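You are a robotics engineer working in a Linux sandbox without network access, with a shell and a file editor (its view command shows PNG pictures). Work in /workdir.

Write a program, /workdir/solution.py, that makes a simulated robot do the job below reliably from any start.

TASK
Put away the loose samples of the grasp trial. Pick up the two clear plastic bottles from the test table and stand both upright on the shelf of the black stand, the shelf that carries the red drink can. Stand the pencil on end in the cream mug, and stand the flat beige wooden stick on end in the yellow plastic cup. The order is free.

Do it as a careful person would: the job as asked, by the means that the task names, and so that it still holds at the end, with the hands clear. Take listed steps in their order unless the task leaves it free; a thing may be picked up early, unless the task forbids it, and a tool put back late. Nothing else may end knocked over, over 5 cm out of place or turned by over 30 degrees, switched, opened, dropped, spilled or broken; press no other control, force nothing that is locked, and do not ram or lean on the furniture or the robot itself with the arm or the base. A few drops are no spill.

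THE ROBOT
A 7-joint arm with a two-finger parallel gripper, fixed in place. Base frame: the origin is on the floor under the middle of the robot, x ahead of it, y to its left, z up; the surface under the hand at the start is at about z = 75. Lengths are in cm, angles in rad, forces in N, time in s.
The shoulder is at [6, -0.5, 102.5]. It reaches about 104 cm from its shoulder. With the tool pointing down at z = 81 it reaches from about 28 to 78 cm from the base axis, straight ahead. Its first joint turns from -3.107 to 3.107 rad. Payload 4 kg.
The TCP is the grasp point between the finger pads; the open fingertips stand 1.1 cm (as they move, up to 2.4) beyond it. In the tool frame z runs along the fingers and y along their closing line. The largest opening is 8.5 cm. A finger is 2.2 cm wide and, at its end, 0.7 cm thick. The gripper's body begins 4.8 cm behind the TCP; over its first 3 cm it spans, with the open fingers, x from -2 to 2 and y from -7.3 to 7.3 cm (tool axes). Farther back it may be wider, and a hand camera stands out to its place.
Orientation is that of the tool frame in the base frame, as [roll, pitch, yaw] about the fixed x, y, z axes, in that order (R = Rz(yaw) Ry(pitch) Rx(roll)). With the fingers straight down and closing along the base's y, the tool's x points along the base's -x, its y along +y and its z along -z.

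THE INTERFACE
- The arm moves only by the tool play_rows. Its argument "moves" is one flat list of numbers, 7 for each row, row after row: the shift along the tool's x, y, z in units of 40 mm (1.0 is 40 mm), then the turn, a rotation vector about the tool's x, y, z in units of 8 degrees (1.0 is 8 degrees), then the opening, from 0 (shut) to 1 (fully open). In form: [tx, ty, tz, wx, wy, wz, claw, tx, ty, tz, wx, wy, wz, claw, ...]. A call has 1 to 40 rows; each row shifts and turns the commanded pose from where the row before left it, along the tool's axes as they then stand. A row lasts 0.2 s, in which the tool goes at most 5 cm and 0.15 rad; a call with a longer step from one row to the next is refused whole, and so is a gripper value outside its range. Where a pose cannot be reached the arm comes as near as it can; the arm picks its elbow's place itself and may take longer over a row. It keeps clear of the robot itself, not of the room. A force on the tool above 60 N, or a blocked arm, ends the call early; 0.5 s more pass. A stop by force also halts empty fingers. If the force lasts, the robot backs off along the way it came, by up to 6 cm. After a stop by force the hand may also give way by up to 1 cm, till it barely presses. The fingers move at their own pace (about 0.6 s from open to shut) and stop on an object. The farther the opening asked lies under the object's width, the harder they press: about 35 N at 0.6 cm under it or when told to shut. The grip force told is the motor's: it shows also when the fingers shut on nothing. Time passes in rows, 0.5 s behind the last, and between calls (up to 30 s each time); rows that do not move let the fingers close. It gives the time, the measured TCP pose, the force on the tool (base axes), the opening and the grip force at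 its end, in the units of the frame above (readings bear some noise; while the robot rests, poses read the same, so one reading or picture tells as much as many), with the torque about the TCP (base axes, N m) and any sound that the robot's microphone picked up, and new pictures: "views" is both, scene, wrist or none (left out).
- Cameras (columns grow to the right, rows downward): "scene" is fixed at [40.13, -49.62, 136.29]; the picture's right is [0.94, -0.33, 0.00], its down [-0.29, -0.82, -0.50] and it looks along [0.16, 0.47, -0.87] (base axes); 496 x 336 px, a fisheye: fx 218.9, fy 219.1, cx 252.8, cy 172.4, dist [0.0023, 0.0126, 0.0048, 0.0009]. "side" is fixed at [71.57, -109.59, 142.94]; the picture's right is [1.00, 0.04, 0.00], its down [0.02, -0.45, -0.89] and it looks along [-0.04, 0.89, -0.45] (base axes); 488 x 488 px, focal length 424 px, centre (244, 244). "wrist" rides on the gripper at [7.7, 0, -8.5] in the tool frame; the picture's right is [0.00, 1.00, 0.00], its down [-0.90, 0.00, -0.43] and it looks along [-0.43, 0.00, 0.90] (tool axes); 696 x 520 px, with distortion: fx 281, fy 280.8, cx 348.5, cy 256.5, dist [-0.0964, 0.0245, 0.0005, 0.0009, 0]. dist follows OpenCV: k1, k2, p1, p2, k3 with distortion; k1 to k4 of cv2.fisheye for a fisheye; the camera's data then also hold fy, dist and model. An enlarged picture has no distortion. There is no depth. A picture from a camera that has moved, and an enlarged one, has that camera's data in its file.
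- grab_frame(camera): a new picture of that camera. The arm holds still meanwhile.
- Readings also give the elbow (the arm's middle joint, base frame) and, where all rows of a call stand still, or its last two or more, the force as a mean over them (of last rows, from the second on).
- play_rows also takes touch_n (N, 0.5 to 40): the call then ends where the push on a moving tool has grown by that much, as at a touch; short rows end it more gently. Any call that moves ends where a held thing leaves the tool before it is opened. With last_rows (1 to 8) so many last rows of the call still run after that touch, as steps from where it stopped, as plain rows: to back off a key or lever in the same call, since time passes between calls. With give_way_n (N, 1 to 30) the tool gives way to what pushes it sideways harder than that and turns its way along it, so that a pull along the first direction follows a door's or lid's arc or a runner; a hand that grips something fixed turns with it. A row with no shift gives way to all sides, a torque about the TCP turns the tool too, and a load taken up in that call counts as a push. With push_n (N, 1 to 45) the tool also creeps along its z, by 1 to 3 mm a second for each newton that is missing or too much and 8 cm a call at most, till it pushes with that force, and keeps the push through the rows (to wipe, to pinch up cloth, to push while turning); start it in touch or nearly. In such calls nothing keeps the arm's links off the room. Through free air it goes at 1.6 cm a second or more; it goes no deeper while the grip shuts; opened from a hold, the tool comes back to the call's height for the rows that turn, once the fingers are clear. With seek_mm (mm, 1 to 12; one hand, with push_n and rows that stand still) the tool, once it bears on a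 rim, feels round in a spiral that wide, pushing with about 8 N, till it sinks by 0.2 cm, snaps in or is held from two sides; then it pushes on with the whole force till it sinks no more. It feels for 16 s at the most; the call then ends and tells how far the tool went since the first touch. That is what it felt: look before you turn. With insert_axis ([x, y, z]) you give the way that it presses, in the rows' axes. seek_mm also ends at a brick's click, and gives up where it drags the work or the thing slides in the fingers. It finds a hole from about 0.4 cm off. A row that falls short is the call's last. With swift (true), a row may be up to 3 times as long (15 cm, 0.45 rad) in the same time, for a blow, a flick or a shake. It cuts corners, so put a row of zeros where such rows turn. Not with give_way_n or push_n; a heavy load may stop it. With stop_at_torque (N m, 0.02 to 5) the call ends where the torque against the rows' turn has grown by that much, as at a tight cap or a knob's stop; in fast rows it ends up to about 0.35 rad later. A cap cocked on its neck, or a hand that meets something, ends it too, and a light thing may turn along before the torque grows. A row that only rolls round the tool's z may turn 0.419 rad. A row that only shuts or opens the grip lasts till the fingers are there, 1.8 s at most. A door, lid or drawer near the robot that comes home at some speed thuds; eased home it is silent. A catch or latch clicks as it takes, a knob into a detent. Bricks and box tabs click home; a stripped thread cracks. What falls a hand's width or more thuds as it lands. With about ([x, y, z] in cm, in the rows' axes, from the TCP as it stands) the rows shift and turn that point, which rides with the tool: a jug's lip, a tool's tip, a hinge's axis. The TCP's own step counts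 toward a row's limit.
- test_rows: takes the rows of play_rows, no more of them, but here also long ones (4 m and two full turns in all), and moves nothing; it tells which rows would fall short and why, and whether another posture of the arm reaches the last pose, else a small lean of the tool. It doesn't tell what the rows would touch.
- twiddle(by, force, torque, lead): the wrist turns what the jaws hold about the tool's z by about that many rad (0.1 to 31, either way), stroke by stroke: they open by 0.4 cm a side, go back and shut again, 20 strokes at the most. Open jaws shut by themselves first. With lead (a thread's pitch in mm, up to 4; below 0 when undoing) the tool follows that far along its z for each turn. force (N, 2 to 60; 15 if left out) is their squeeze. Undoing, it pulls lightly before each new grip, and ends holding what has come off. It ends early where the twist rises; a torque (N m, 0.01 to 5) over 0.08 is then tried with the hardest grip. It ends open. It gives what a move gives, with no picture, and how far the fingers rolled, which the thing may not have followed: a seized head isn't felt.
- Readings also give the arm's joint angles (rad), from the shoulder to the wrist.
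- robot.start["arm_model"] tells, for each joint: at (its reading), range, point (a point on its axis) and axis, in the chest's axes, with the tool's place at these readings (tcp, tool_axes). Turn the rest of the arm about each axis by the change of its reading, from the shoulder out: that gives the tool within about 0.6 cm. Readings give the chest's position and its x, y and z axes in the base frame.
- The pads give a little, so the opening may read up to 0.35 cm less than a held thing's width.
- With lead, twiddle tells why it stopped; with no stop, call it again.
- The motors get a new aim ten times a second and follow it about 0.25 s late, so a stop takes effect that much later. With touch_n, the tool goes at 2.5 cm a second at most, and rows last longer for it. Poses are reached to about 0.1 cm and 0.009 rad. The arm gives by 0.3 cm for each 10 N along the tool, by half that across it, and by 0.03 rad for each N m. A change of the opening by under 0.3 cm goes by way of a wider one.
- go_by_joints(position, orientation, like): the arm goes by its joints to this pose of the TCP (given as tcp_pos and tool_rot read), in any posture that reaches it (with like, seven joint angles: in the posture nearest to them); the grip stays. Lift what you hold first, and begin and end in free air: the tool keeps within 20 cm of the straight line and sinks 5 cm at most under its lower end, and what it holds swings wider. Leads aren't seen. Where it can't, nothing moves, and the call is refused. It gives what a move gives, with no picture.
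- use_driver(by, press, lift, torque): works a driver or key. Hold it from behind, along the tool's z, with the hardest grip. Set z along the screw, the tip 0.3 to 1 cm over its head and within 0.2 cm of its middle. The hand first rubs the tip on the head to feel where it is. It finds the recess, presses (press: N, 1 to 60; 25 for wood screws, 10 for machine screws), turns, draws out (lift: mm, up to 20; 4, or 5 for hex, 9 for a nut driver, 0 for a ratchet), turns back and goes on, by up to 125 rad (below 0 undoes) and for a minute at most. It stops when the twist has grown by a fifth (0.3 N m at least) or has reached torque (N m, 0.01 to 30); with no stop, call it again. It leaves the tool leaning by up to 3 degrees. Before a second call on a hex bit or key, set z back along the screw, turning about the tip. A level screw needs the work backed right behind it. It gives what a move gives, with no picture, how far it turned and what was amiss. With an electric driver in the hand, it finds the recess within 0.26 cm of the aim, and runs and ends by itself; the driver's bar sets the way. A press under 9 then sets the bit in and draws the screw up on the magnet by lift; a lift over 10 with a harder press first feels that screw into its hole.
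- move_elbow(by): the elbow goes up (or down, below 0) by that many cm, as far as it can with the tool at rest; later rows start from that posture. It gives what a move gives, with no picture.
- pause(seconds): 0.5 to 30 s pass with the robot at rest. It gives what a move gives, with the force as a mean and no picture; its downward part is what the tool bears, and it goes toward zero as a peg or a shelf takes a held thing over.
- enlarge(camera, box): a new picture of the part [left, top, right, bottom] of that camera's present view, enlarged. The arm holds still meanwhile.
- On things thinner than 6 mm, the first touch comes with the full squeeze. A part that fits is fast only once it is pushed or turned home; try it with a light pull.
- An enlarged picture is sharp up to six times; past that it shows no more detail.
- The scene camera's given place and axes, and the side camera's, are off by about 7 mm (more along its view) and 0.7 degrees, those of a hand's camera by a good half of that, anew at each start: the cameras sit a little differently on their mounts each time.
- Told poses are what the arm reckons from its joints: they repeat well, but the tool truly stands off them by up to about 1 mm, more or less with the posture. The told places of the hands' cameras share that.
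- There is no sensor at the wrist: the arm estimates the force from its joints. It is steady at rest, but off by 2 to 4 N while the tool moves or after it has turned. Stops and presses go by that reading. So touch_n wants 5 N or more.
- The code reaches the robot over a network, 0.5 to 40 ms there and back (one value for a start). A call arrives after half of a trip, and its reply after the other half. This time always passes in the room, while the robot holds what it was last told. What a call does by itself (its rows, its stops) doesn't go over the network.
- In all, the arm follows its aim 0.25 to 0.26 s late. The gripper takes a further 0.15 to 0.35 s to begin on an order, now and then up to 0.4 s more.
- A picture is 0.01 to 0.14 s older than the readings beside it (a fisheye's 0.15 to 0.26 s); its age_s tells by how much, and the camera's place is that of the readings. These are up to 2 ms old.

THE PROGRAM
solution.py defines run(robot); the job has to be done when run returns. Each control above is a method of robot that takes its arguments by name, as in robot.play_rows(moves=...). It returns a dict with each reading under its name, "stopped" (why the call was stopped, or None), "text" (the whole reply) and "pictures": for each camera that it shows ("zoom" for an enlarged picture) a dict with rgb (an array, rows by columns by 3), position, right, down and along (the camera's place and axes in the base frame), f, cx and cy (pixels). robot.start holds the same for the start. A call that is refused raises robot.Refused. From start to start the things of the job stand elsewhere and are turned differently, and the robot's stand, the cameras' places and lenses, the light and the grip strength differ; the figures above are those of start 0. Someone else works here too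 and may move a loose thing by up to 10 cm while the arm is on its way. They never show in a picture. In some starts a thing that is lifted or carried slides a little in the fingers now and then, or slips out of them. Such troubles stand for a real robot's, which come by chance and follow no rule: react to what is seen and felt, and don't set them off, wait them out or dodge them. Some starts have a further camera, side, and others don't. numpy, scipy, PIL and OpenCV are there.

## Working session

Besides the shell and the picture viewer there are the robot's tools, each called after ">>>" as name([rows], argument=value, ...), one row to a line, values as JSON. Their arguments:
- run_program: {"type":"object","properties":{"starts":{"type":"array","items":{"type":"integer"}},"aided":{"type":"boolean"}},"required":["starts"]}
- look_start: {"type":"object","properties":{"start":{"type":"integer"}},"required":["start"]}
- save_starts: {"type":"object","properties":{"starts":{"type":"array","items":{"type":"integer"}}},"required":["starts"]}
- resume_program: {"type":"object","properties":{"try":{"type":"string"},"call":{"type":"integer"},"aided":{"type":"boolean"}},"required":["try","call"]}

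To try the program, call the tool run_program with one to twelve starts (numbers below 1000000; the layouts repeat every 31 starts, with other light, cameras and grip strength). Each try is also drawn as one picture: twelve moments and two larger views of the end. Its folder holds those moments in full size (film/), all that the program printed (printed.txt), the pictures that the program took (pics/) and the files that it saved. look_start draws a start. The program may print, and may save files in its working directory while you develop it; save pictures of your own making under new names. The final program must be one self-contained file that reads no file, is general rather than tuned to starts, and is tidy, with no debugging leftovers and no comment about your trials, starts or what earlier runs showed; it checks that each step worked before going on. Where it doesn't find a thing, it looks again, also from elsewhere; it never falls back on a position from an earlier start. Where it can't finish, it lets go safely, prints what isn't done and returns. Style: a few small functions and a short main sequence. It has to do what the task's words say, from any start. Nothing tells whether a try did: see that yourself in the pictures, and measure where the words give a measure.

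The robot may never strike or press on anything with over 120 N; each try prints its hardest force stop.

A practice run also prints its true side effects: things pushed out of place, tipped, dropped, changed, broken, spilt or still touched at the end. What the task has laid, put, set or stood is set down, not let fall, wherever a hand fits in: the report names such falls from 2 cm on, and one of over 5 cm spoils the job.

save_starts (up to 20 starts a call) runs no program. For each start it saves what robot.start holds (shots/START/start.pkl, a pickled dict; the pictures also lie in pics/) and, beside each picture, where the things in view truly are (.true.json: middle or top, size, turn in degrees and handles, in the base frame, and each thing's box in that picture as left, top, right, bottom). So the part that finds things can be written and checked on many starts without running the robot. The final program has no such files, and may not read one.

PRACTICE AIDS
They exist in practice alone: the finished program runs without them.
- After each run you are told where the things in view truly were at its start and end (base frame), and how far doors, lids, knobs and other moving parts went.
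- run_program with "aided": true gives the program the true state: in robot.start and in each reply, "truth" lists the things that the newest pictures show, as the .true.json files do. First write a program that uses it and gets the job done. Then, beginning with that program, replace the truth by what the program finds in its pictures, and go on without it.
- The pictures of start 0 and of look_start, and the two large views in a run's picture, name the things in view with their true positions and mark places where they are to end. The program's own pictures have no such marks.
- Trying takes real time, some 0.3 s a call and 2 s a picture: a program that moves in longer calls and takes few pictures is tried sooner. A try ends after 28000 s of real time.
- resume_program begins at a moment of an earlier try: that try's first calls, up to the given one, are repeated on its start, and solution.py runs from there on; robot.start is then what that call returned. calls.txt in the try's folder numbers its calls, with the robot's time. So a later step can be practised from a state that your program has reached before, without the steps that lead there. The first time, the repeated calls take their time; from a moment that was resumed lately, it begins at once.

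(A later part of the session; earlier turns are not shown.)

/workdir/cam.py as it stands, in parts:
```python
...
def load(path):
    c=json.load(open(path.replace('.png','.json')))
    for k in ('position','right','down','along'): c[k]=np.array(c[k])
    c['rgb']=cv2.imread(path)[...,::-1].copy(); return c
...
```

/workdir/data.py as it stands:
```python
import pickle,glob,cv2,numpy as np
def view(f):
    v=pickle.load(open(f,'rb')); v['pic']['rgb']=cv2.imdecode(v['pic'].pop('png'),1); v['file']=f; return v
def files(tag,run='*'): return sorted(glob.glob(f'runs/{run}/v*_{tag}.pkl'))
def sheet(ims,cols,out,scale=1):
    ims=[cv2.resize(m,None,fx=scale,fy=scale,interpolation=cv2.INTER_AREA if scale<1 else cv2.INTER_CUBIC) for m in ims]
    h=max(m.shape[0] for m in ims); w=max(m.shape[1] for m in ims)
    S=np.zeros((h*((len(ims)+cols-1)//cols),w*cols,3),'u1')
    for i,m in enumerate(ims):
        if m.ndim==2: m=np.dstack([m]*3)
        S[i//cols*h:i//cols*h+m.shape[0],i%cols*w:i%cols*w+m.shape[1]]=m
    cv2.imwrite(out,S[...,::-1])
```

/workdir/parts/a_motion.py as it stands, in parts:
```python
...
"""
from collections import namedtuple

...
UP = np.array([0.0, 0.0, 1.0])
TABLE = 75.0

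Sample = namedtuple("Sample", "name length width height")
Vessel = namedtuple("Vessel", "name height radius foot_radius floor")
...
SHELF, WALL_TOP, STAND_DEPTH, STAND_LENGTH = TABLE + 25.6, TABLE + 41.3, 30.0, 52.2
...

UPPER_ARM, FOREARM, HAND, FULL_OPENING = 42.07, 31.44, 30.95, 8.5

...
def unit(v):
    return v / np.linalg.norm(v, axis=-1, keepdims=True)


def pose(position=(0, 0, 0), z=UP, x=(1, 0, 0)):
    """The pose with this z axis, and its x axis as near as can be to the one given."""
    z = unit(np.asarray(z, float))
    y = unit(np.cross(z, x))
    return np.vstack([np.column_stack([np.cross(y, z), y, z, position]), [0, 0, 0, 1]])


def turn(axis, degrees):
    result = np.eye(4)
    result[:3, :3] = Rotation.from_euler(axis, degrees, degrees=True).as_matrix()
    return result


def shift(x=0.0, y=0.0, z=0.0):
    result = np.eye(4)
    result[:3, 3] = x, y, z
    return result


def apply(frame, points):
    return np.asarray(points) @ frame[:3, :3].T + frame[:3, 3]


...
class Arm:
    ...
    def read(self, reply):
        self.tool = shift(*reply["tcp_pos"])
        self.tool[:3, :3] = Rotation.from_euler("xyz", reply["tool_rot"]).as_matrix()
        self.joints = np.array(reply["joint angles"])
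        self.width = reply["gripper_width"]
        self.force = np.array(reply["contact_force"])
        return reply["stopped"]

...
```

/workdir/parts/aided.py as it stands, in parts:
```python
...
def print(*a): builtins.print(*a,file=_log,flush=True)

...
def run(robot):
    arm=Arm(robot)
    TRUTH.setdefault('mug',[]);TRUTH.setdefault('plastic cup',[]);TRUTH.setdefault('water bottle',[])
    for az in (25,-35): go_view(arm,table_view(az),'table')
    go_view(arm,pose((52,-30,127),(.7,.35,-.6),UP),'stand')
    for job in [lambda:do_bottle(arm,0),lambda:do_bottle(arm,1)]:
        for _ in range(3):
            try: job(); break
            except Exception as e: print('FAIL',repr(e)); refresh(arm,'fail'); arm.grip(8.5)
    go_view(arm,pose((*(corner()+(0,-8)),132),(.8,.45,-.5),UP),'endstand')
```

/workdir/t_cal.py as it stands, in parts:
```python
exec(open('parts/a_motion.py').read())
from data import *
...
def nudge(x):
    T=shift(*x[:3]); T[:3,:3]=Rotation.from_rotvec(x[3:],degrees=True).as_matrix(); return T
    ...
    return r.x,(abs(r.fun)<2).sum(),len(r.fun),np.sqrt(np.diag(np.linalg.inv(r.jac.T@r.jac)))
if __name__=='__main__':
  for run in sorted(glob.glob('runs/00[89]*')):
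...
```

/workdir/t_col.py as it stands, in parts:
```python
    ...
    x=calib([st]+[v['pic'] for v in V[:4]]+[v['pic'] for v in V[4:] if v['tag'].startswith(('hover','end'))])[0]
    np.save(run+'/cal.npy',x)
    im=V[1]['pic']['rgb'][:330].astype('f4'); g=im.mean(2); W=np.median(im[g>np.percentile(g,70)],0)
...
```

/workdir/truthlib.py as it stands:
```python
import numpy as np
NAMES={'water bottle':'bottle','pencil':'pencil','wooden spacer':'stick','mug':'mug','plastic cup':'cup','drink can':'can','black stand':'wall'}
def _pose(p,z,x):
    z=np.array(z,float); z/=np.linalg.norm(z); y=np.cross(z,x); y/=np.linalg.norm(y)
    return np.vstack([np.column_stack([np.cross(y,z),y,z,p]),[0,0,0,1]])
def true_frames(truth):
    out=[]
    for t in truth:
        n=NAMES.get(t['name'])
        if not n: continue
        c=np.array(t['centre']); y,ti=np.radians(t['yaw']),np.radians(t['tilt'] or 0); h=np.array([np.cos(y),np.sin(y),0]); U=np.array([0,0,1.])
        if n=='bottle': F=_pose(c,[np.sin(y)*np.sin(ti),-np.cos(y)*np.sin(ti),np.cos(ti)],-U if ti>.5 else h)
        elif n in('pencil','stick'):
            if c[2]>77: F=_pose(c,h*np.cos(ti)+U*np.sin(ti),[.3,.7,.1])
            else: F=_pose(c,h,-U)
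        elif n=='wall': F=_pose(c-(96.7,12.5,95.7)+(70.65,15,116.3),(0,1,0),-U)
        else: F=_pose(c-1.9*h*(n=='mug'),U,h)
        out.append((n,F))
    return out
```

```bash
cd /workdir && python3 - <<'E'
s=open('parts/a_motion.py').read()
a=s.index('Sample = namedtuple'); b=s.index('UPPER_ARM, FOREARM')
new='''SHELF = TABLE + 25.6
STAND_TOP = TABLE + 41.3


def lathe(*profile):
    """Points on a solid of revolution, from (z, radius) pairs."""
    angles = np.radians(range(0, 360, 10))
    return np.array([(r * np.cos(a), r * np.sin(a), z) for z, r in profile for a in angles])


def box(*size):
    return np.array(list(itertools.product((-0.5, 0.5), repeat=3))) * size


# A thing is known in pictures by the outline of a coloured part (shape), which stands out
# from its surroundings by at least one step in one of the tints of View.
Thing = namedtuple("Thing", "name length width height shape tint step")
BOTTLE = Thing("bottle", 20.3, 6.4, 6.2, lathe((0.5, 3.2), (4.5, 3.2)), "cyan", 0.13)
PENCIL = Thing("pencil", 15.7, 0.85, 0.9, lathe((-7.6, 0.45), (7.6, 0.45)), "yellow", 0.22)
STICK = Thing("stick", 14.6, 2.2, 1.8, box(1.8, 2.2, 14.6), "beige", 0.07)
MUG = Thing("mug", 9.5, 7.8, 7.8, lathe((-4.7, 3.7), (4.75, 3.9)), "beige", 0.07)
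CUP = Thing("cup", 10.0, 7.3, 7.3, lathe((-5, 2.7), (5, 3.65)), "yellow", 0.45)
CAN = Thing("can", 12.2, 6.6, 6.6, lathe((-5.5, 3.3), (5.2, 3.3)), "red", 0.3)
EDGE = Thing("white top edge of the stand", 30.0, 1.3, 0.0, box(0, 1.3, 30), "white", 0.8)

'''
s=s[:a-1]+new+s[b:]
s=s.replace('from collections import','import itertools\nfrom collections import')
s=s.replace('''def apply(frame''','''def nudge(twists):
    """The poses for rows of a shift and a rotation vector in degrees."""
    result = np.tile(np.eye(4), (*np.shape(twists)[:-1], 1, 1))
    result[..., :3, :3] = Rotation.from_rotvec(twists[..., 3:], degrees=True).as_matrix()
    result[..., :3, 3] = twists[..., :3]
    return result


def apply(frame''')
s=s.replace("return np.asarray(points) @ frame[:3, :3].T + frame[:3, 3]","return np.asarray(points) @ frame[:3, :3].T + frame[:3, 3]")
open('parts/a_motion.py','w').write(s)
E
cat > parts/b_sight.py <<'E'


# ---------------------------------------------------------------- seeing

class View:
    """A picture of the hand camera, in which things can be found."""

    def __init__(self, picture, white=None, mount=np.eye(4)):
        self.rgb, self.dist = picture["rgb"], np.array(picture["dist"])
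        self.lens = np.array([[picture["f"], 0, picture["cx"]],
                              [0, picture["fy"], picture["cy"]], [0, 0, 1]])
        self.camera = pose(picture["position"], picture["along"], picture["right"]) @ mount
        self.eye = self.camera[:3, 3]
        if white is None:
            return
        smooth = cv2.GaussianBlur(np.float32(self.rgb / white), (0, 0), 0.8)
        red, green, blue = cv2.split(np.log(smooth + 0.06))
        warmth, lit = red - blue, np.clip(2 * (green + 1.5), 0, 1)
        self.tints = {"yellow": warmth * lit, "beige": np.minimum(warmth, 0.6 - warmth).clip(0),
                      "cyan": (green - red) * lit, "blue": blue - green, "red": red - green,
                      "white": cv2.morphologyEx(green, cv2.MORPH_TOPHAT, np.ones((25, 25)))}

    def project(self, points):
        """Pixels as complex numbers: column + 1j * row."""
        x, y, z = np.moveaxis((points - self.eye) @ self.camera[:3, :3], -1, 0)
        plain = (x + 1j * y) / z.clip(0.5)
        r2, tangential = abs(plain) ** 2, self.dist[3] + 1j * self.dist[2]
        bent = (plain * (1 + self.dist[0] * r2 + self.dist[1] * r2 ** 2)
                + 2 * tangential * r2 + np.conj(tangential) * plain ** 2)
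        (fx, _, cx), (_, fy, cy), _ = self.lens
        return fx * bent.real + cx + 1j * (fy * bent.imag + cy)

    def rays(self, pixels):
        """Directions in the camera's own frame."""
        plain = cv2.undistortPoints(np.reshape(pixels, (-1, 1, 2)).astype(float), self.lens, self.dist)
        return unit(np.insert(plain[:, 0], 2, 1, axis=1))

    def tint_at(self, tint, points):
        pixels = self.project(points)
        return ndimage.map_coordinates(self.tints[tint], [pixels.imag, pixels.real], order=1,
                                       cval=np.nan)

    def probes(self, thing, frame):
        """Points just inside and just outside the thing's outline, in its own frame."""
        eye = apply(np.linalg.inv(frame), self.eye)
        pixels = self.project(apply(frame, thing.shape))
        hull = cv2.convexHull(np.float32([pixels.real, pixels.imag]).T, returnPoints=False)[:, 0]
        corners = thing.shape[np.append(hull, hull[0])]
        arc = np.append(0, np.linalg.norm(np.diff(unit(corners - eye), axis=0), axis=1).cumsum())
        steps = np.linspace(0, arc[-1], 90, endpoint=False)
        rim = np.transpose([np.interp(steps, arc, c) for c in corners.T])
        if thing is BOTTLE or thing is CAN:  # only the near side of their sleeves is coloured
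            front = unit(eye * (1, 1, 0))
            rim -= 2 * np.outer((rim @ front).clip(None, 0), front)
        outward = unit(np.cross(np.roll(rim, -1, 0) - np.roll(rim, 1, 0), rim - eye))
        gaps = np.multiply.outer((-1, 1), (0.2, 0.55, 1)) * min(0.45 * thing.width, 0.7)
        return rim + gaps[..., None, None] * outward

    def likeness(self, thing, frames, probes):
        """For each pose, the share of the outline that stands out, and the share in view."""
        points = probes.reshape(-1, 3) @ frames[:, :3, :3].swapaxes(1, 2) + frames[:, None, :3, 3]
        tint = self.tint_at(thing.tint, points).reshape(len(frames), 2, -1)
        contrast = np.tanh((tint[:, 0] - tint[:, 1]) / thing.step * 1.5)
        return np.nan_to_num(contrast).mean(1), np.isfinite(contrast).mean(1)

    def fit(self, thing, frame, spread=(1.2, 1.2, 0, 0, 0, 8), pivot=None):
        """The score and pose of the best match near this pose, varied about the pivot."""
        if pivot is None:
            pivot = shift(*apply(frame, thing.shape.mean(0)))
        offset, random = np.linalg.inv(pivot) @ frame, np.random.default_rng(0)
        twists = random.normal(0, spread, (400, 6)) * np.linspace(0, 1.5, 400)[:, None]
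        for scale in 0.4 * 0.62 ** np.arange(7):
            frames = pivot @ nudge(twists) @ offset
            scores, in_view = self.likeness(thing, frames, self.probes(thing, frame))
            order = np.argsort(-scores)[:8]
            frame, score = frames[order[0]], scores[order[0]] / max(in_view[order[0]], 0.6)
            twists = np.repeat(twists[order], 10, axis=0)
            twists[1:] += random.normal(0, spread, (79, 6)) * scale
        return score, frame

    def find(self, thing, level=TABLE, upright=False, least=0.6):
        """Scores and poses of all such things that lie or stand at this level, the best first."""
        centre = thing.shape.mean(0)
        height = level + (thing.length / 2 + centre[2] if upright else thing.height / 2)
        size, found = np.ptp(thing.shape, axis=0).max(), []
        tint = cv2.GaussianBlur(self.tints[thing.tint], (0, 0), 1) / thing.step
        for threshold in (0.8, 1.6):
            for blob in cv2.findContours(np.uint8(tint > threshold), cv2.RETR_LIST,
                                         cv2.CHAIN_APPROX_NONE)[0]:
                rays = self.rays(blob) @ self.camera[:3, :3].T
                if len(blob) < 40 or rays[:, 2].max() > -0.15:
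                    continue
                spots = self.eye + rays * (height - self.eye[2]) / rays[:, 2:]
                middle, sides, angle = cv2.minAreaRect(np.float32(spots[:, :2]))
                if not 0.3 * size < max(sides) < 3 * size:
                    continue
                lengthwise = (sides[0] > sides[1]) != (thing is BOTTLE)
                stance = np.eye(4) if upright else turn("z", angle + 90 * (not lengthwise)) @ turn("y", 90)
                found.append(self.fit(thing, shift(*middle, height) @ stance @ shift(*-centre),
                                      (size / 8, size / 8, 0, 0, 0, 0 if upright else 130 / size)))
        found.sort(key=lambda match: -match[0])
        places = [apply(frame, centre) for _, frame in found]
        return [match for i, match in enumerate(found) if match[0] > least
                and all(np.linalg.norm(places[i] - other) > 4 for other in places[:i])]
E
cat > t_see.py <<'E'
exec(open('parts/a_motion.py').read()+open('parts/b_sight.py').read())
from data import *
from truthlib import *
import sys,time
np.set_printoptions(precision=2,suppress=True,linewidth=200)
TH=dict(bottle=BOTTLE,pencil=PENCIL,stick=STICK,mug=MUG,cup=CUP,can=CAN,wall=EDGE)
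def views(tags,runs='00[89]*'):
  for run in sorted(glob.glob('runs/'+runs)):
    fs=sorted(glob.glob(run+'/v*.pkl'))
    im=view(fs[1])['pic']['rgb'][:330].astype('f4'); g=im.mean(2); W=np.median(im[g>np.percentile(g,70)],0)
    for f in fs:
        if f.split('/')[-1][5:-4] in tags:
            v=view(f); w=View(v['pic'],W,nudge(np.load(run+'/cal.npy'))); w.v=v; w.name=f[5:-4]
            w.truth=[t for t in true_frames(v['truth']) if t[0]!='can']
            for n,F in list(w.truth):
                if n=='wall': w.truth.append(('can',shift(*(F[:3,3]-(70.65,15,116.3)+(88,13.1,106.7)))))
            yield w
def draw(w,thing,F,im=None,col=(255,0,255)):
    im=w.rgb.copy() if im is None else im
    for p in w.project(apply(F,w.probes(thing,F).mean((0,1)))):
        if 0<=p.real<695 and 0<=p.imag<519: im[int(p.imag+.5),int(p.real+.5)]=col
    return im
def crop(w,thing,F,im,n=200):
    p=w.project(apply(F,thing.shape)); c=p.mean(); r=int(abs(p-c).max()*1.25)+5
    return cv2.resize(cv2.getRectSubPix(im,(2*r,2*r),(float(round(c.real))+.5,float(round(c.imag))+.5)),(n,n),interpolation=cv2.INTER_AREA)
if __name__=='__main__':
    n=sys.argv[1]; th=TH[n]; ims=[]; tp=[];fp=[];errs=[];t0=time.time();k=0
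    level={'can':SHELF,'wall':STAND_TOP}.get(n,TABLE); up=n in('mug','cup','can')
    if 'endstand' in sys.argv and n=='bottle': level,up=SHELF,True
    for w in views(sys.argv[2:]):
        k+=1
        found=w.find(th,level,up,0.2); c=th.shape.mean(0)
        T=[F for m,F in w.truth if m==n]
        for s,F in found:
            if all(np.linalg.norm(apply(F,c)-apply(G,c))>3 for G in T): fp.append((round(s,2),w.name,apply(F,c)))
        for G in T:
            p=w.project(apply(G,th.shape))
            if p.real.min()<0 or p.real.max()>695 or p.imag.min()<0 or p.imag.max()>(305 if abs(p.real-348).max()>70 else 400) or abs(G[2,3]-level-(th.length if up else th.height)/2)>1: continue
            m=[(s,F) for s,F in found if np.linalg.norm(apply(F,c)-apply(G,c))<3]
            if not m: print('MISS',w.name,w.fit(th,G)[0]); ims.append((0,crop(w,th,G,draw(w,th,G)))); continue
            s,F=m[0]; tp.append(s); errs.append([*((apply(F,c)-apply(G,c))@(np.eye(3) if up else G[:3,:3])),np.degrees(np.arccos(min(1,abs(F[:3,2]@G[:3,2]))))]); ims.append((s,crop(w,th,F,draw(w,th,F))))
    print(n,'time/view %.2f'%((time.time()-t0)/k),'TP',len(tp),np.sort(tp)[:6],np.median(tp).round(2),'err mean',np.mean(errs,0),'max',np.abs(errs).max(0))
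    print('  FP',*['%.2f %s %s;'%f for f in sorted(fp,key=lambda f:-f[0])[:3]])
    ims.sort(key=lambda a:a[0]); sheet([a[1] for a in ims[:7]],7,'pics/t_%s.png'%n)
E
for a in "pencil table hover_pencil" "stick table hover_stick" "mug table" "cup table" "can stand endstand" "wall stand endstand" "bottle bottles hover_bottle"; do python3 t_see.py $a; done; python3 -c "
import cv2,numpy as np
cv2.imwrite('pics/s.png',np.vstack([cv2.imread('pics/t_%s.png'%n) for n in 'pencil stick mug cup can wall bottle'.split()]))"
```

```text
MISS 008_start2/v002_table 0.5461215376853943
MISS 008_start2/v022_table 0.588135302066803
MISS 008_start2/v026_table 0.6023455858230591
MISS 009_start2/v002_table 0.5446023344993591
pencil time/view 0.31 TP 40 [0.7  0.74 0.75 0.75 0.77 0.77] 0.82 err mean [ 0.04 -0.05 -0.13  0.3 ] max [0.05 0.33 0.38 0.69]
  FP 0.88 008_start4/v021_table [59.9  38.77 75.45]; 0.75 008_start1/v002_table [57.94 58.31 75.45]; 0.75 008_start1/v021_table [57.92 58.26 75.45];
stick time/view 1.60 TP 52 [0.86 0.87 0.87 0.87 0.89 0.89] 0.93 err mean [0.   0.02 0.01 0.41] max [0.   0.42 0.29 1.06]
  FP 0.79 008_start4/v014_table [-75.56 -67.86  75.9 ]; 0.78 009_start7/v001_table [-37.86 -60.86  75.9 ]; 0.77 008_start1/v001_table [-38.68 -62.87  75.9 ];
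MISS 008_start3/v014_table 0.836218535900116
mug time/view 2.23 TP 32 [0.74 0.78 0.79 0.8  0.8  0.81] 0.83 err mean [ 0.1  -0.1   0.05  0.  ] max [0.34 0.49 0.05 0.  ]
  FP 0.75 009_start2/v002_table [-41.26 -72.74  79.78]; 0.73 008_start16/v021_table [51.25  8.56 79.78]; 0.73 009_start7/v002_table [56.89  5.08 79.78];
cup time/view 0.39 TP 45 [0.89 0.89 0.89 0.89 0.89 0.89] 0.91 err mean [0.07 0.   0.   0.  ] max [0.29 0.29 0.   0.  ]
  FP 0.47 008_start6/v002_table [49.16 50.14 80.  ]; 0.46 008_start10/v017_table [64.21 46.51 80.  ]; 0.44 008_start6/v018_table [49.95 50.19 80.  ];
MISS 008_start1/v029_endstand 0.12366914749145508
MISS 008_start16/v029_endstand 0.16766780614852905
MISS 008_start3/v037_endstand 0.12439186871051788
MISS 008_start4/v029_endstand 0.16684016585350037
MISS 008_start6/v028_endstand 0.1343633234500885
can time/view 0.54 TP 18 [0.32 0.33 0.33 0.38 0.4  0.78] 0.82 err mean [0.9  1.12 0.   0.  ] max [1.28 1.82 0.   0.  ]
  FP 0.33 009_start7/v020_endstand [100.25  -8.86 106.55]; 0.31 009_start3/v020_endstand [100.41  -4.17 106.55]; 0.31 009_start7/v020_endstand [ 88.55  -7.34 106.55];
wall time/view 0.36 TP 19 [0.64 0.68 0.69 0.71 0.73 0.73] 0.77 err mean [ 0.    0.03 -0.05  0.22] max [0.   0.22 2.54 0.42]
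  FP 0.82 008_start1/v003_stand [ 90.26 -14.46 116.3 ]; 0.82 008_start3/v003_stand [ 90.34 -14.91 116.3 ]; 0.81 008_start4/v003_stand [ 90.43 -14.49 116.3 ];
MISS 009_start2/v018_bottles 0.5511521100997925
MISS 009_start2/v020_bottles 0.5603597164154053
bottle time/view 0.30 TP 70 [0.78 0.78 0.81 0.81 0.81 0.81] 0.89 err mean [-0.   -0.01 -0.54  0.87] max [0.   0.33 1.58 2.32]
  FP 0.82 009_start2/v018_bottles [ 86.97 -31.73  78.1 ]; 0.82 009_start2/v020_bottles [ 86.96 -31.73  78.1 ]; 0.66 008_start2/v008_bottles [55.11 44.37 78.1 ];
```

View /workdir/pics/s.png

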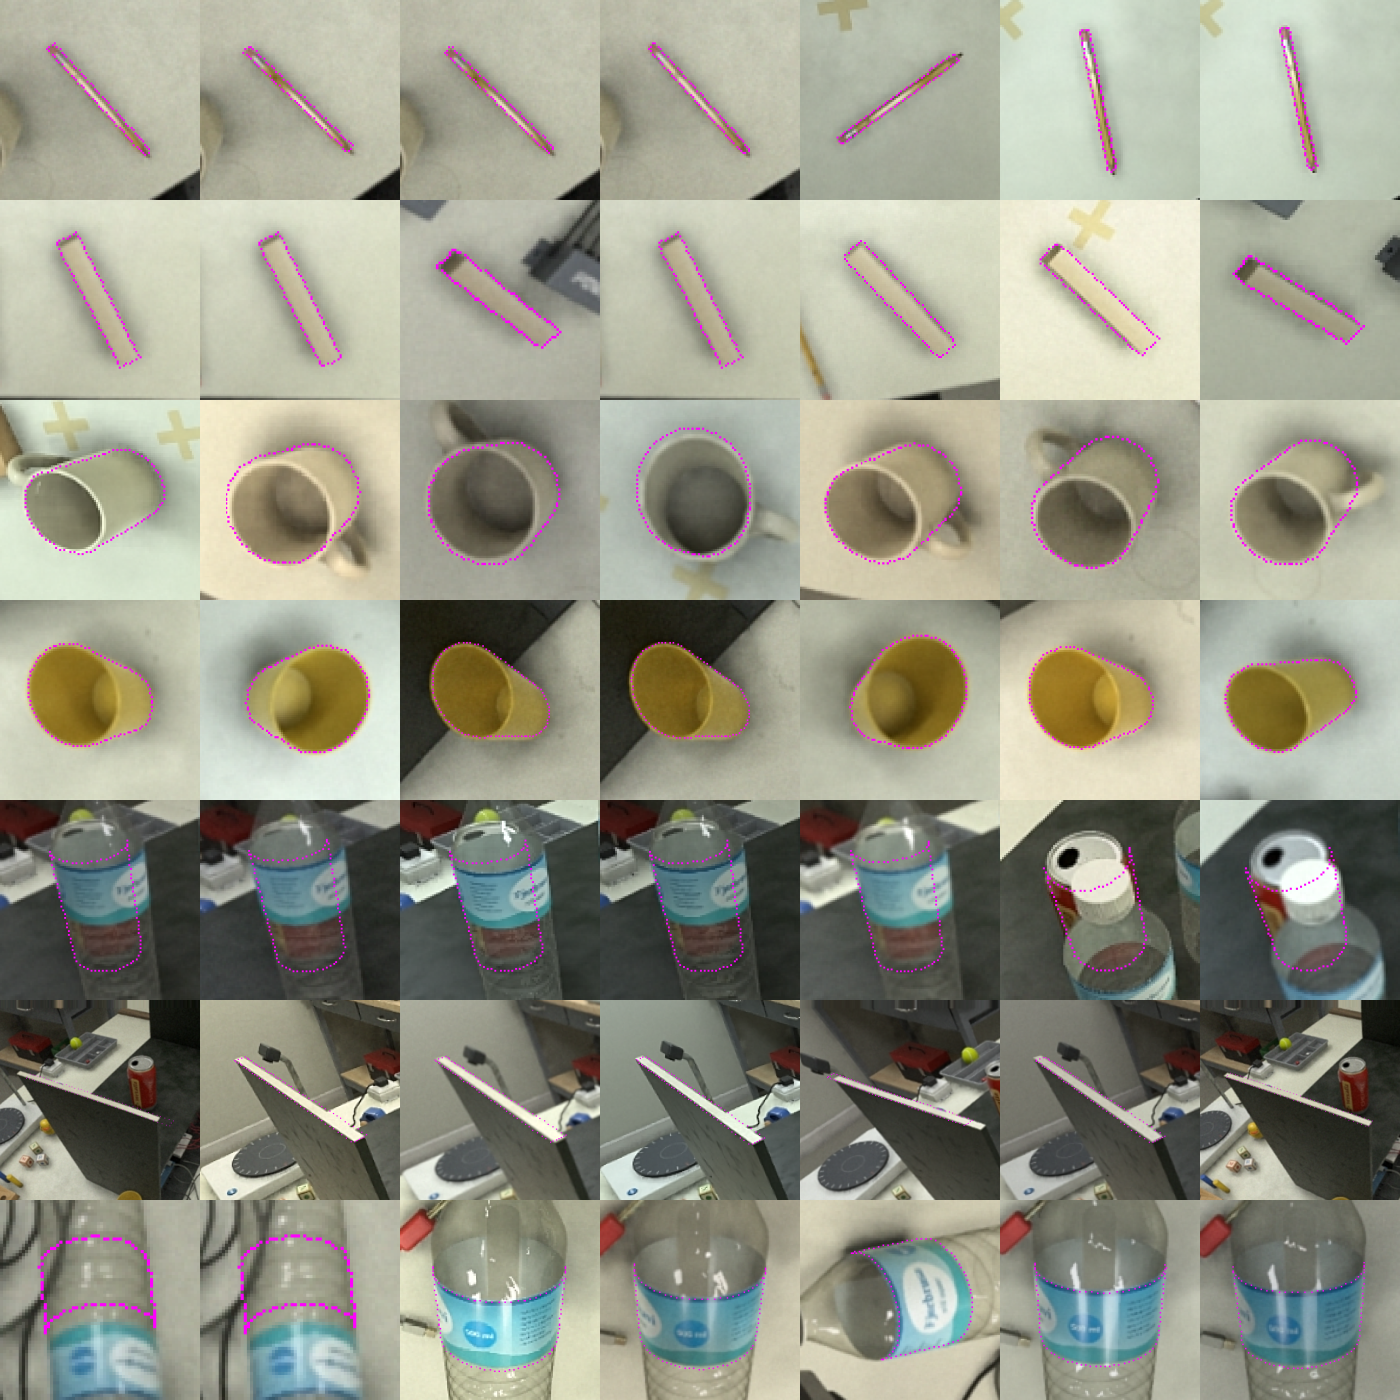

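```bash
cd /workdir && cat > t_lab.py <<'E'
from t_see import *
R=[]
for w in views(['bottles','hover_bottle','down_bottle','stand']):
    for n,G in w.truth:
        if n not in('bottle','can') or (n=='can')!=(w.v['tag']=='stand') or '009_start2' in w.name: continue
        if n=='bottle' and G[2,3]>80: continue
        e=apply(np.linalg.inv(G),w.eye); f=unit(e*(1,1,0)); s=np.cross(f,UP)
        if n=='bottle' and abs(unit(e)[2])>.5: continue
        tint='cyan' if n=='bottle' else 'red'
        z=np.arange(-9,9,.05); r=3.15 if n=='bottle' else 3.3
        t=np.mean([w.tint_at(tint,apply(G,np.outer(z,UP)+r*(f*np.cos(a)+s*np.sin(a)))) for a in np.linspace(-.9,.9,9)],0)
        u=np.max([w.tint_at(tint,apply(G,np.outer(z/2,s)+UP*h)) for h in (.8,2,3)],0)
        if np.isnan(t[140:300]).any() or np.isnan(u).any(): continue
        th=.13 if n=='bottle' else .35
        a=z[t>th]; b=z[u>th]/2
        if len(a) and len(b): R.append((w.v['tag'],a.min(),a.max(),np.ptp(b)/2*np.sqrt(1-(r/np.linalg.norm(e[:2]))**2)))
for tag in ['bottles','hover_bottle','down_bottle','stand']:
    a=np.array([r[1:] for r in R if r[0]==tag]); print(tag,len(a),np.median(a,0),a.std(0))
E
python3 t_lab.py
```

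```text
bottles 44 [0.18 4.6  3.14] [0.56 0.64 0.05]
hover_bottle 15 [0.4  4.55 3.16] [0.59 0.67 0.03]
down_bottle 0 nan nan
stand 11 [-4.1   5.8   3.09] [0.15 0.16 0.14]
numpy/_core/fromnumeric.py:3860: RuntimeWarning: Mean of empty slice.
  return _methods._mean(a, axis=axis, dtype=dtype,
numpy/_core/_methods.py:144: RuntimeWarning: invalid value encountered in scalar divide
  ret = ret.dtype.type(ret / rcount)
numpy/_core/_methods.py:222: RuntimeWarning: Degrees of freedom <= 0 for slice
  ret = _var(a, axis=axis, dtype=dtype, out=out, ddof=ddof,
numpy/_core/_methods.py:180: RuntimeWarning: invalid value encountered in divide
  arrmean = um.true_divide(arrmean, div, out=arrmean,
numpy/_core/_methods.py:214: RuntimeWarning: invalid value encountered in scalar divide
  ret = ret.dtype.type(ret / rcount)
```

```bash
cd /workdir && cat >> t_lab.py <<'E'
E
sed -i "s/R.append((w.v\['tag'\],a.min(),a.max(),np.ptp(b)\/2\*np.sqrt(1-(r\/np.linalg.norm(e\[:2\]))\*\*2)))/R.append((w.v['tag']+str(int(G[1,2]>0)),a.min(),a.max(),np.ptp(b)\/2*np.sqrt(1-(r\/np.linalg.norm(e[:2]))**2)))/; s/t\[140:300\]/t[172:300]/; s/for tag in .*/for tag in sorted({r[0] for r in R}):/" t_lab.py; python3 t_lab.py
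```

```text
bottles0 28 [0.28 4.63 3.14] [0.13 0.09 0.05]
bottles1 16 [-0.95  3.25  3.14] [0.21 0.2  0.03]
down_bottle0 3 [0.4  4.5  3.16] [0.06 0.05 0.05]
down_bottle1 3 [-0.95  3.    3.13] [0.   0.06 0.04]
hover_bottle0 11 [0.4  4.6  3.17] [0.11 0.08 0.02]
hover_bottle1 4 [-0.9   3.05  3.13] [0.02 0.02 0.02]
stand0 11 [-4.1   5.8   3.09] [0.15 0.16 0.14]
```

```bash
cd /workdir && cat > t_cap.py <<'E'
from t_see import *
ims=[]
for w in views(['hover_bottle','down_bottle','bottles'],'009*'):
    Gs=[G for n,G in w.truth if n=='bottle' and G[2,3]<80]
    if not Gs or ('start2' in w.name and w.v['clock']>96): continue
    G=min(Gs,key=lambda G:np.linalg.norm(apply(G,UP*9)-apply(w.v['tool'],UP*8)))
    e=apply(np.linalg.inv(G),w.eye); f=unit(e*(1,1,0)); s=np.cross(f,UP)
    z,u=np.meshgrid(np.arange(6,13,.04),np.arange(-3,3,.04))
    P=z[...,None]*UP+u[...,None]*s+np.sqrt((1.55**2-u*u).clip(0))[...,None]*f
    p=w.project(apply(G,P)); ims.append((w.v['tag'],cv2.remap(w.rgb,np.float32(p.real),np.float32(p.imag),cv2.INTER_CUBIC)))
ims.sort(key=lambda a:a[0]); sheet([a[1] for a in ims],8,'pics/s.png')
E
python3 t_cap.py
```

```text
(no output)
```

View /workdir/pics/s.png

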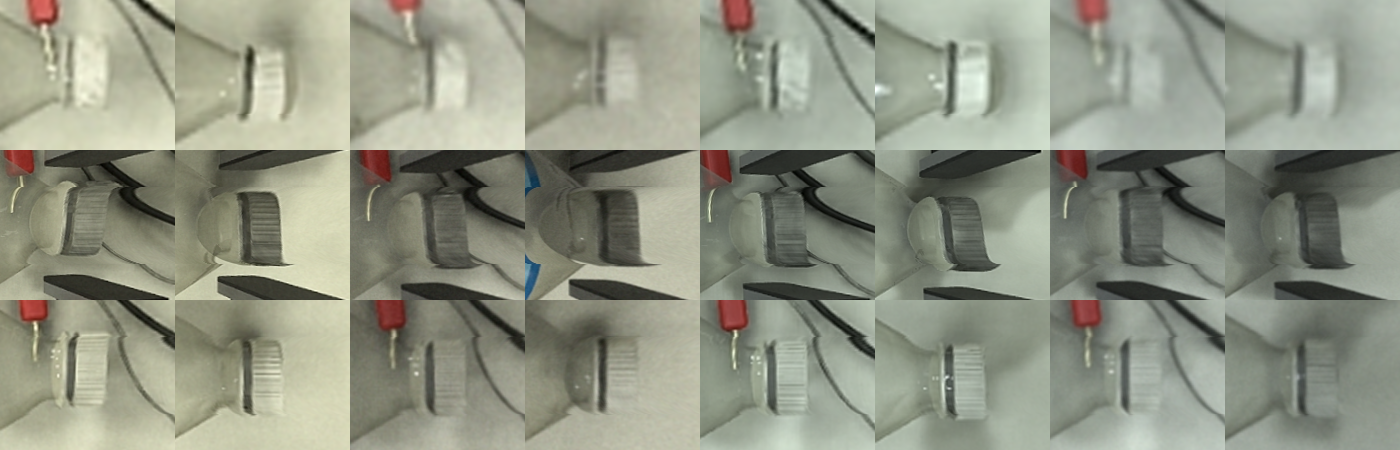

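```bash
cd /workdir && python3 - <<'E'
s=open('parts/a_motion.py').read()
a=s.index('# A thing is known'); b=s.index('UPPER_ARM, FOREARM')
s=s[:a]+'''# A thing is known in pictures by the outline of its coloured part (shape), which stands out
# from the surroundings by a step in one of the tints of View.
Thing = namedtuple("Thing", "name length width height shape tint step")
BOTTLE = Thing("bottle", 20.3, 6.4, 6.2, lathe((-0.3, 3.15), (3.8, 3.15)), "cyan", 0.13)
PENCIL = Thing("pencil", 15.7, 0.9, 0.9, lathe((-7.6, 0.45), (7.6, 0.45)), "yellow", 0.22)
STICK = Thing("stick", 14.6, 2.2, 1.8, box(1.8, 2.2, 14.6), "beige", 0.08)
MUG = Thing("mug", 9.5, 7.8, 7.8, lathe((-4.7, 3.6), (4.75, 3.85)), "beige", 0.08)
CUP = Thing("cup", 10.0, 7.3, 7.3, lathe((-5, 2.7), (5, 3.65)), "yellow", 0.45)
CAN = Thing("can", 12.2, 6.6, 6.6, lathe((-4.3, 3.2), (5.6, 3.2)), "red", 0.3)
WALL = Thing("end wall", 30.0, 41.3, 41.3, box(41.3, 0, 30), "dark", 0.8)
WALL_EDGE = Thing("top edge of the end wall", 30.0, 1.3, 0.0, box(0, 1.3, 30), "white", 0.8)

'''+s[b:]
s=s.replace("STAND_TOP = TABLE + 41.3\n","")
open('parts/a_motion.py','w').write(s)
s=open('parts/b_sight.py').read()
a=s.index('        warmth, lit ='); b=s.index('    def project')
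s=s[:a]+'''        warmth, lit = red - blue, np.clip(2 * (green + 1.5), 0, 1)
        pale = 3 * (0.42 - cv2.dilate(warmth, np.ones((5, 5))))
        self.tints = {"yellow": warmth.clip(0) * lit, "beige": np.minimum(warmth, pale).clip(0) * lit,
                      "cyan": np.minimum(green - red, -warmth).clip(0) * lit, "red": red - green,
                      "blue": blue - green, "dark": -green,
                      "white": cv2.morphologyEx(green, cv2.MORPH_TOPHAT, np.ones((25, 25)))}

'''+s[b:]
s=s.replace("if thing is BOTTLE or thing is CAN:","if thing.name in (BOTTLE.name, CAN.name):").replace("# only the near side of their sleeves is coloured","# the colour is a sleeve, seen on its near side")
a=s.index('    def find')
s=s[:a]+'''    def find(self, thing, level, upright):
        """Scores and poses of what might be this thing, lying or standing at that level."""
        centre, size = thing.shape.mean(0), np.ptp(thing.shape, axis=0).max()
        height = level + (thing.length / 2 + centre[2] if upright else thing.height / 2)
        spread = size / 8, size / 8, 0, 0, 0, 0 if upright else 130 / size
        tint = cv2.GaussianBlur(self.tints[thing.tint], (0, 0), 1) / thing.step
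        for threshold in (0.8, 1.3, 2):
            mask = np.uint8(tint > threshold)
            for blob in cv2.findContours(mask, cv2.RETR_LIST, cv2.CHAIN_APPROX_NONE)[0]:
                if len(blob) < 40 or cv2.contourArea(blob, True) > -len(blob):
                    continue
                rays = self.rays(blob) @ self.camera[:3, :3].T
                spots = self.eye + rays * (height - self.eye[2]) / rays[:, 2:].clip(None, -0.01)
                middle, sides, angle = cv2.minAreaRect(np.float32(spots[:, :2]))
                if middle[0] > 12 and np.hypot(*middle) < 130 and 0.3 < max(sides) / size < 3:
                    angle += 90 * ((sides[0] > sides[1]) == (thing is BOTTLE))
                    stance = turn("z", angle) @ turn("y", 0 if upright else 90)
                    yield self.fit(thing, shift(*middle, height) @ stance @ shift(*-centre), spread)
'''
open('parts/b_sight.py','w').write(s)
s=open('t_see.py').read()
s=s.replace("wall=EDGE","wall=WALL_EDGE").replace("STAND_TOP","116.3").replace("found=w.find(th,level,up,0.2)","found=sorted(w.find(th,level,up),key=lambda m:-m[0])").replace("[:3]])\n","[:9:2]])\n")
open('t_see.py','w').write(s)
E
for a in "pencil table hover_pencil stand bottles" "stick table hover_stick stand bottles" "mug table stand bottles" ; do python3 t_see.py $a; done > o1.txt & for a in "cup table stand bottles" "can stand bottles table" "wall stand" "bottle bottles hover_bottle stand table"; do python3 t_see.py $a; done; wait; cat o1.txt
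```

```text
cup time/view 0.27 TP 53 [0.82 0.83 0.85 0.85 0.88 0.88] 0.9 err mean [0.07 0.   0.   0.  ] max [0.3 0.3 0.  0. ]
  FP 0.59 008_start5/v004_bottles [ 61.37 -98.49  80.  ]; 0.59 008_start5/v004_bottles [ 61.4  -98.48  80.  ]; 0.56 008_start5/v009_bottles [ 61.33 -98.32  80.  ]; 0.55 008_start3/v003_stand [ 63.23 -91.22  80.  ]; 0.55 009_start3/v003_stand [ 63.41 -91.5   80.  ];
can time/view 0.14 TP 12 [0.83 0.83 0.85 0.86 0.86 0.87] 0.87 err mean [-0.05  0.17 -0.    0.  ] max [0.26 0.64 0.   0.  ]
  FP 0.35 008_start10/v024_table [ 55.26  20.46 107.35]; 0.35 008_start10/v024_table [ 55.28  20.42 107.35]; 0.34 008_start16/v014_table [ 50.58  16.96 107.35]; 0.33 008_start3/v014_table [ 53.12  25.19 107.35]; 0.33 008_start3/v014_table [ 53.12  25.17 107.35];
wall time/view 0.37 TP 12 [0.62 0.64 0.75 0.81 0.81 0.81] 0.82 err mean [ 0.    0.02 -0.3   0.41] max [0.   0.18 2.34 1.55]
  FP 0.82 008_start1/v003_stand [ 90.36 -14.47 116.3 ]; 0.82 008_start1/v003_stand [ 90.1  -14.55 116.3 ]; 0.82 008_start3/v003_stand [ 90.47 -14.85 116.3 ]; 0.80 008_start4/v003_stand [ 90.31 -14.51 116.3 ]; 0.80 009_start3/v003_stand [ 90.37 -14.94 116.3 ];
MISS 009_start2/v018_bottles 0.8316875100135803
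MISS 009_start2/v020_bottles 0.8311137557029724
bottle time/view 0.21 TP 97 [0.79 0.8  0.82 0.82 0.82 0.82] 0.9 err mean [ 0.   -0.04  0.14  0.99] max [0.   0.42 0.92 2.64]
  FP 0.83 009_start2/v018_bottles [ 87.   -31.73  78.1 ]; 0.83 009_start2/v018_bottles [ 87.02 -31.73  78.1 ]; 0.83 009_start2/v020_bottles [ 86.98 -31.74  78.1 ]; 0.59 008_start16/v014_table [79.67  3.27 78.1 ]; 0.58 008_start10/v002_table [86.98  0.08 78.1 ];
MISS 008_start2/v002_table 0.5610287189483643
MISS 008_start2/v022_table 0.6015760898590088
MISS 008_start2/v026_table 0.6171112060546875
MISS 009_start2/v002_table 0.5615806579589844
pencil time/view 0.39 TP 40 [0.71 0.75 0.76 0.76 0.79 0.79] 0.83 err mean [ 0.04 -0.05 -0.13  0.27] max [0.05 0.33 0.39 0.71]
  FP 0.89 008_start4/v021_table [59.89 38.78 75.45]; 0.89 008_start4/v021_table [59.89 38.77 75.45]; 0.77 008_start16/v021_table [33.62 42.25 75.45]; 0.72 008_start3/v021_table [45.13 52.41 75.45]; 0.72 008_start3/v029_table [57.94 57.62 75.45];
stick time/view 0.30 TP 52 [0.83 0.83 0.84 0.84 0.86 0.86] 0.9 err mean [0.   0.02 0.   0.39] max [0.   0.42 0.31 0.97]
  FP 0.66 009_start7/v012_bottles [52.72 35.88 75.9 ]; 0.66 009_start7/v012_bottles [52.71 35.88 75.9 ]; 0.65 009_start2/v012_bottles [73.25 -9.33 75.9 ]; 0.65 009_start7/v004_bottles [52.77 35.96 75.9 ]; 0.63 008_start2/v004_bottles [73.18 -9.74 75.9 ];
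mug time/view 0.55 TP 39 [0.72 0.75 0.77 0.78 0.78 0.79] 0.81 err mean [ 0.07 -0.11  0.05  0.  ] max [0.38 0.51 0.05 0.  ]
  FP 0.49 008_start1/v004_bottles [128.79  -1.16  79.78]; 0.47 008_start1/v009_bottles [128.71  -1.23  79.78]; 0.46 009_start10/v001_table [53.97 52.2  79.78]; 0.45 008_start6/v001_table [49.75 50.47 79.78]; 0.45 009_start10/v001_table [53.99 52.19 79.78];
```

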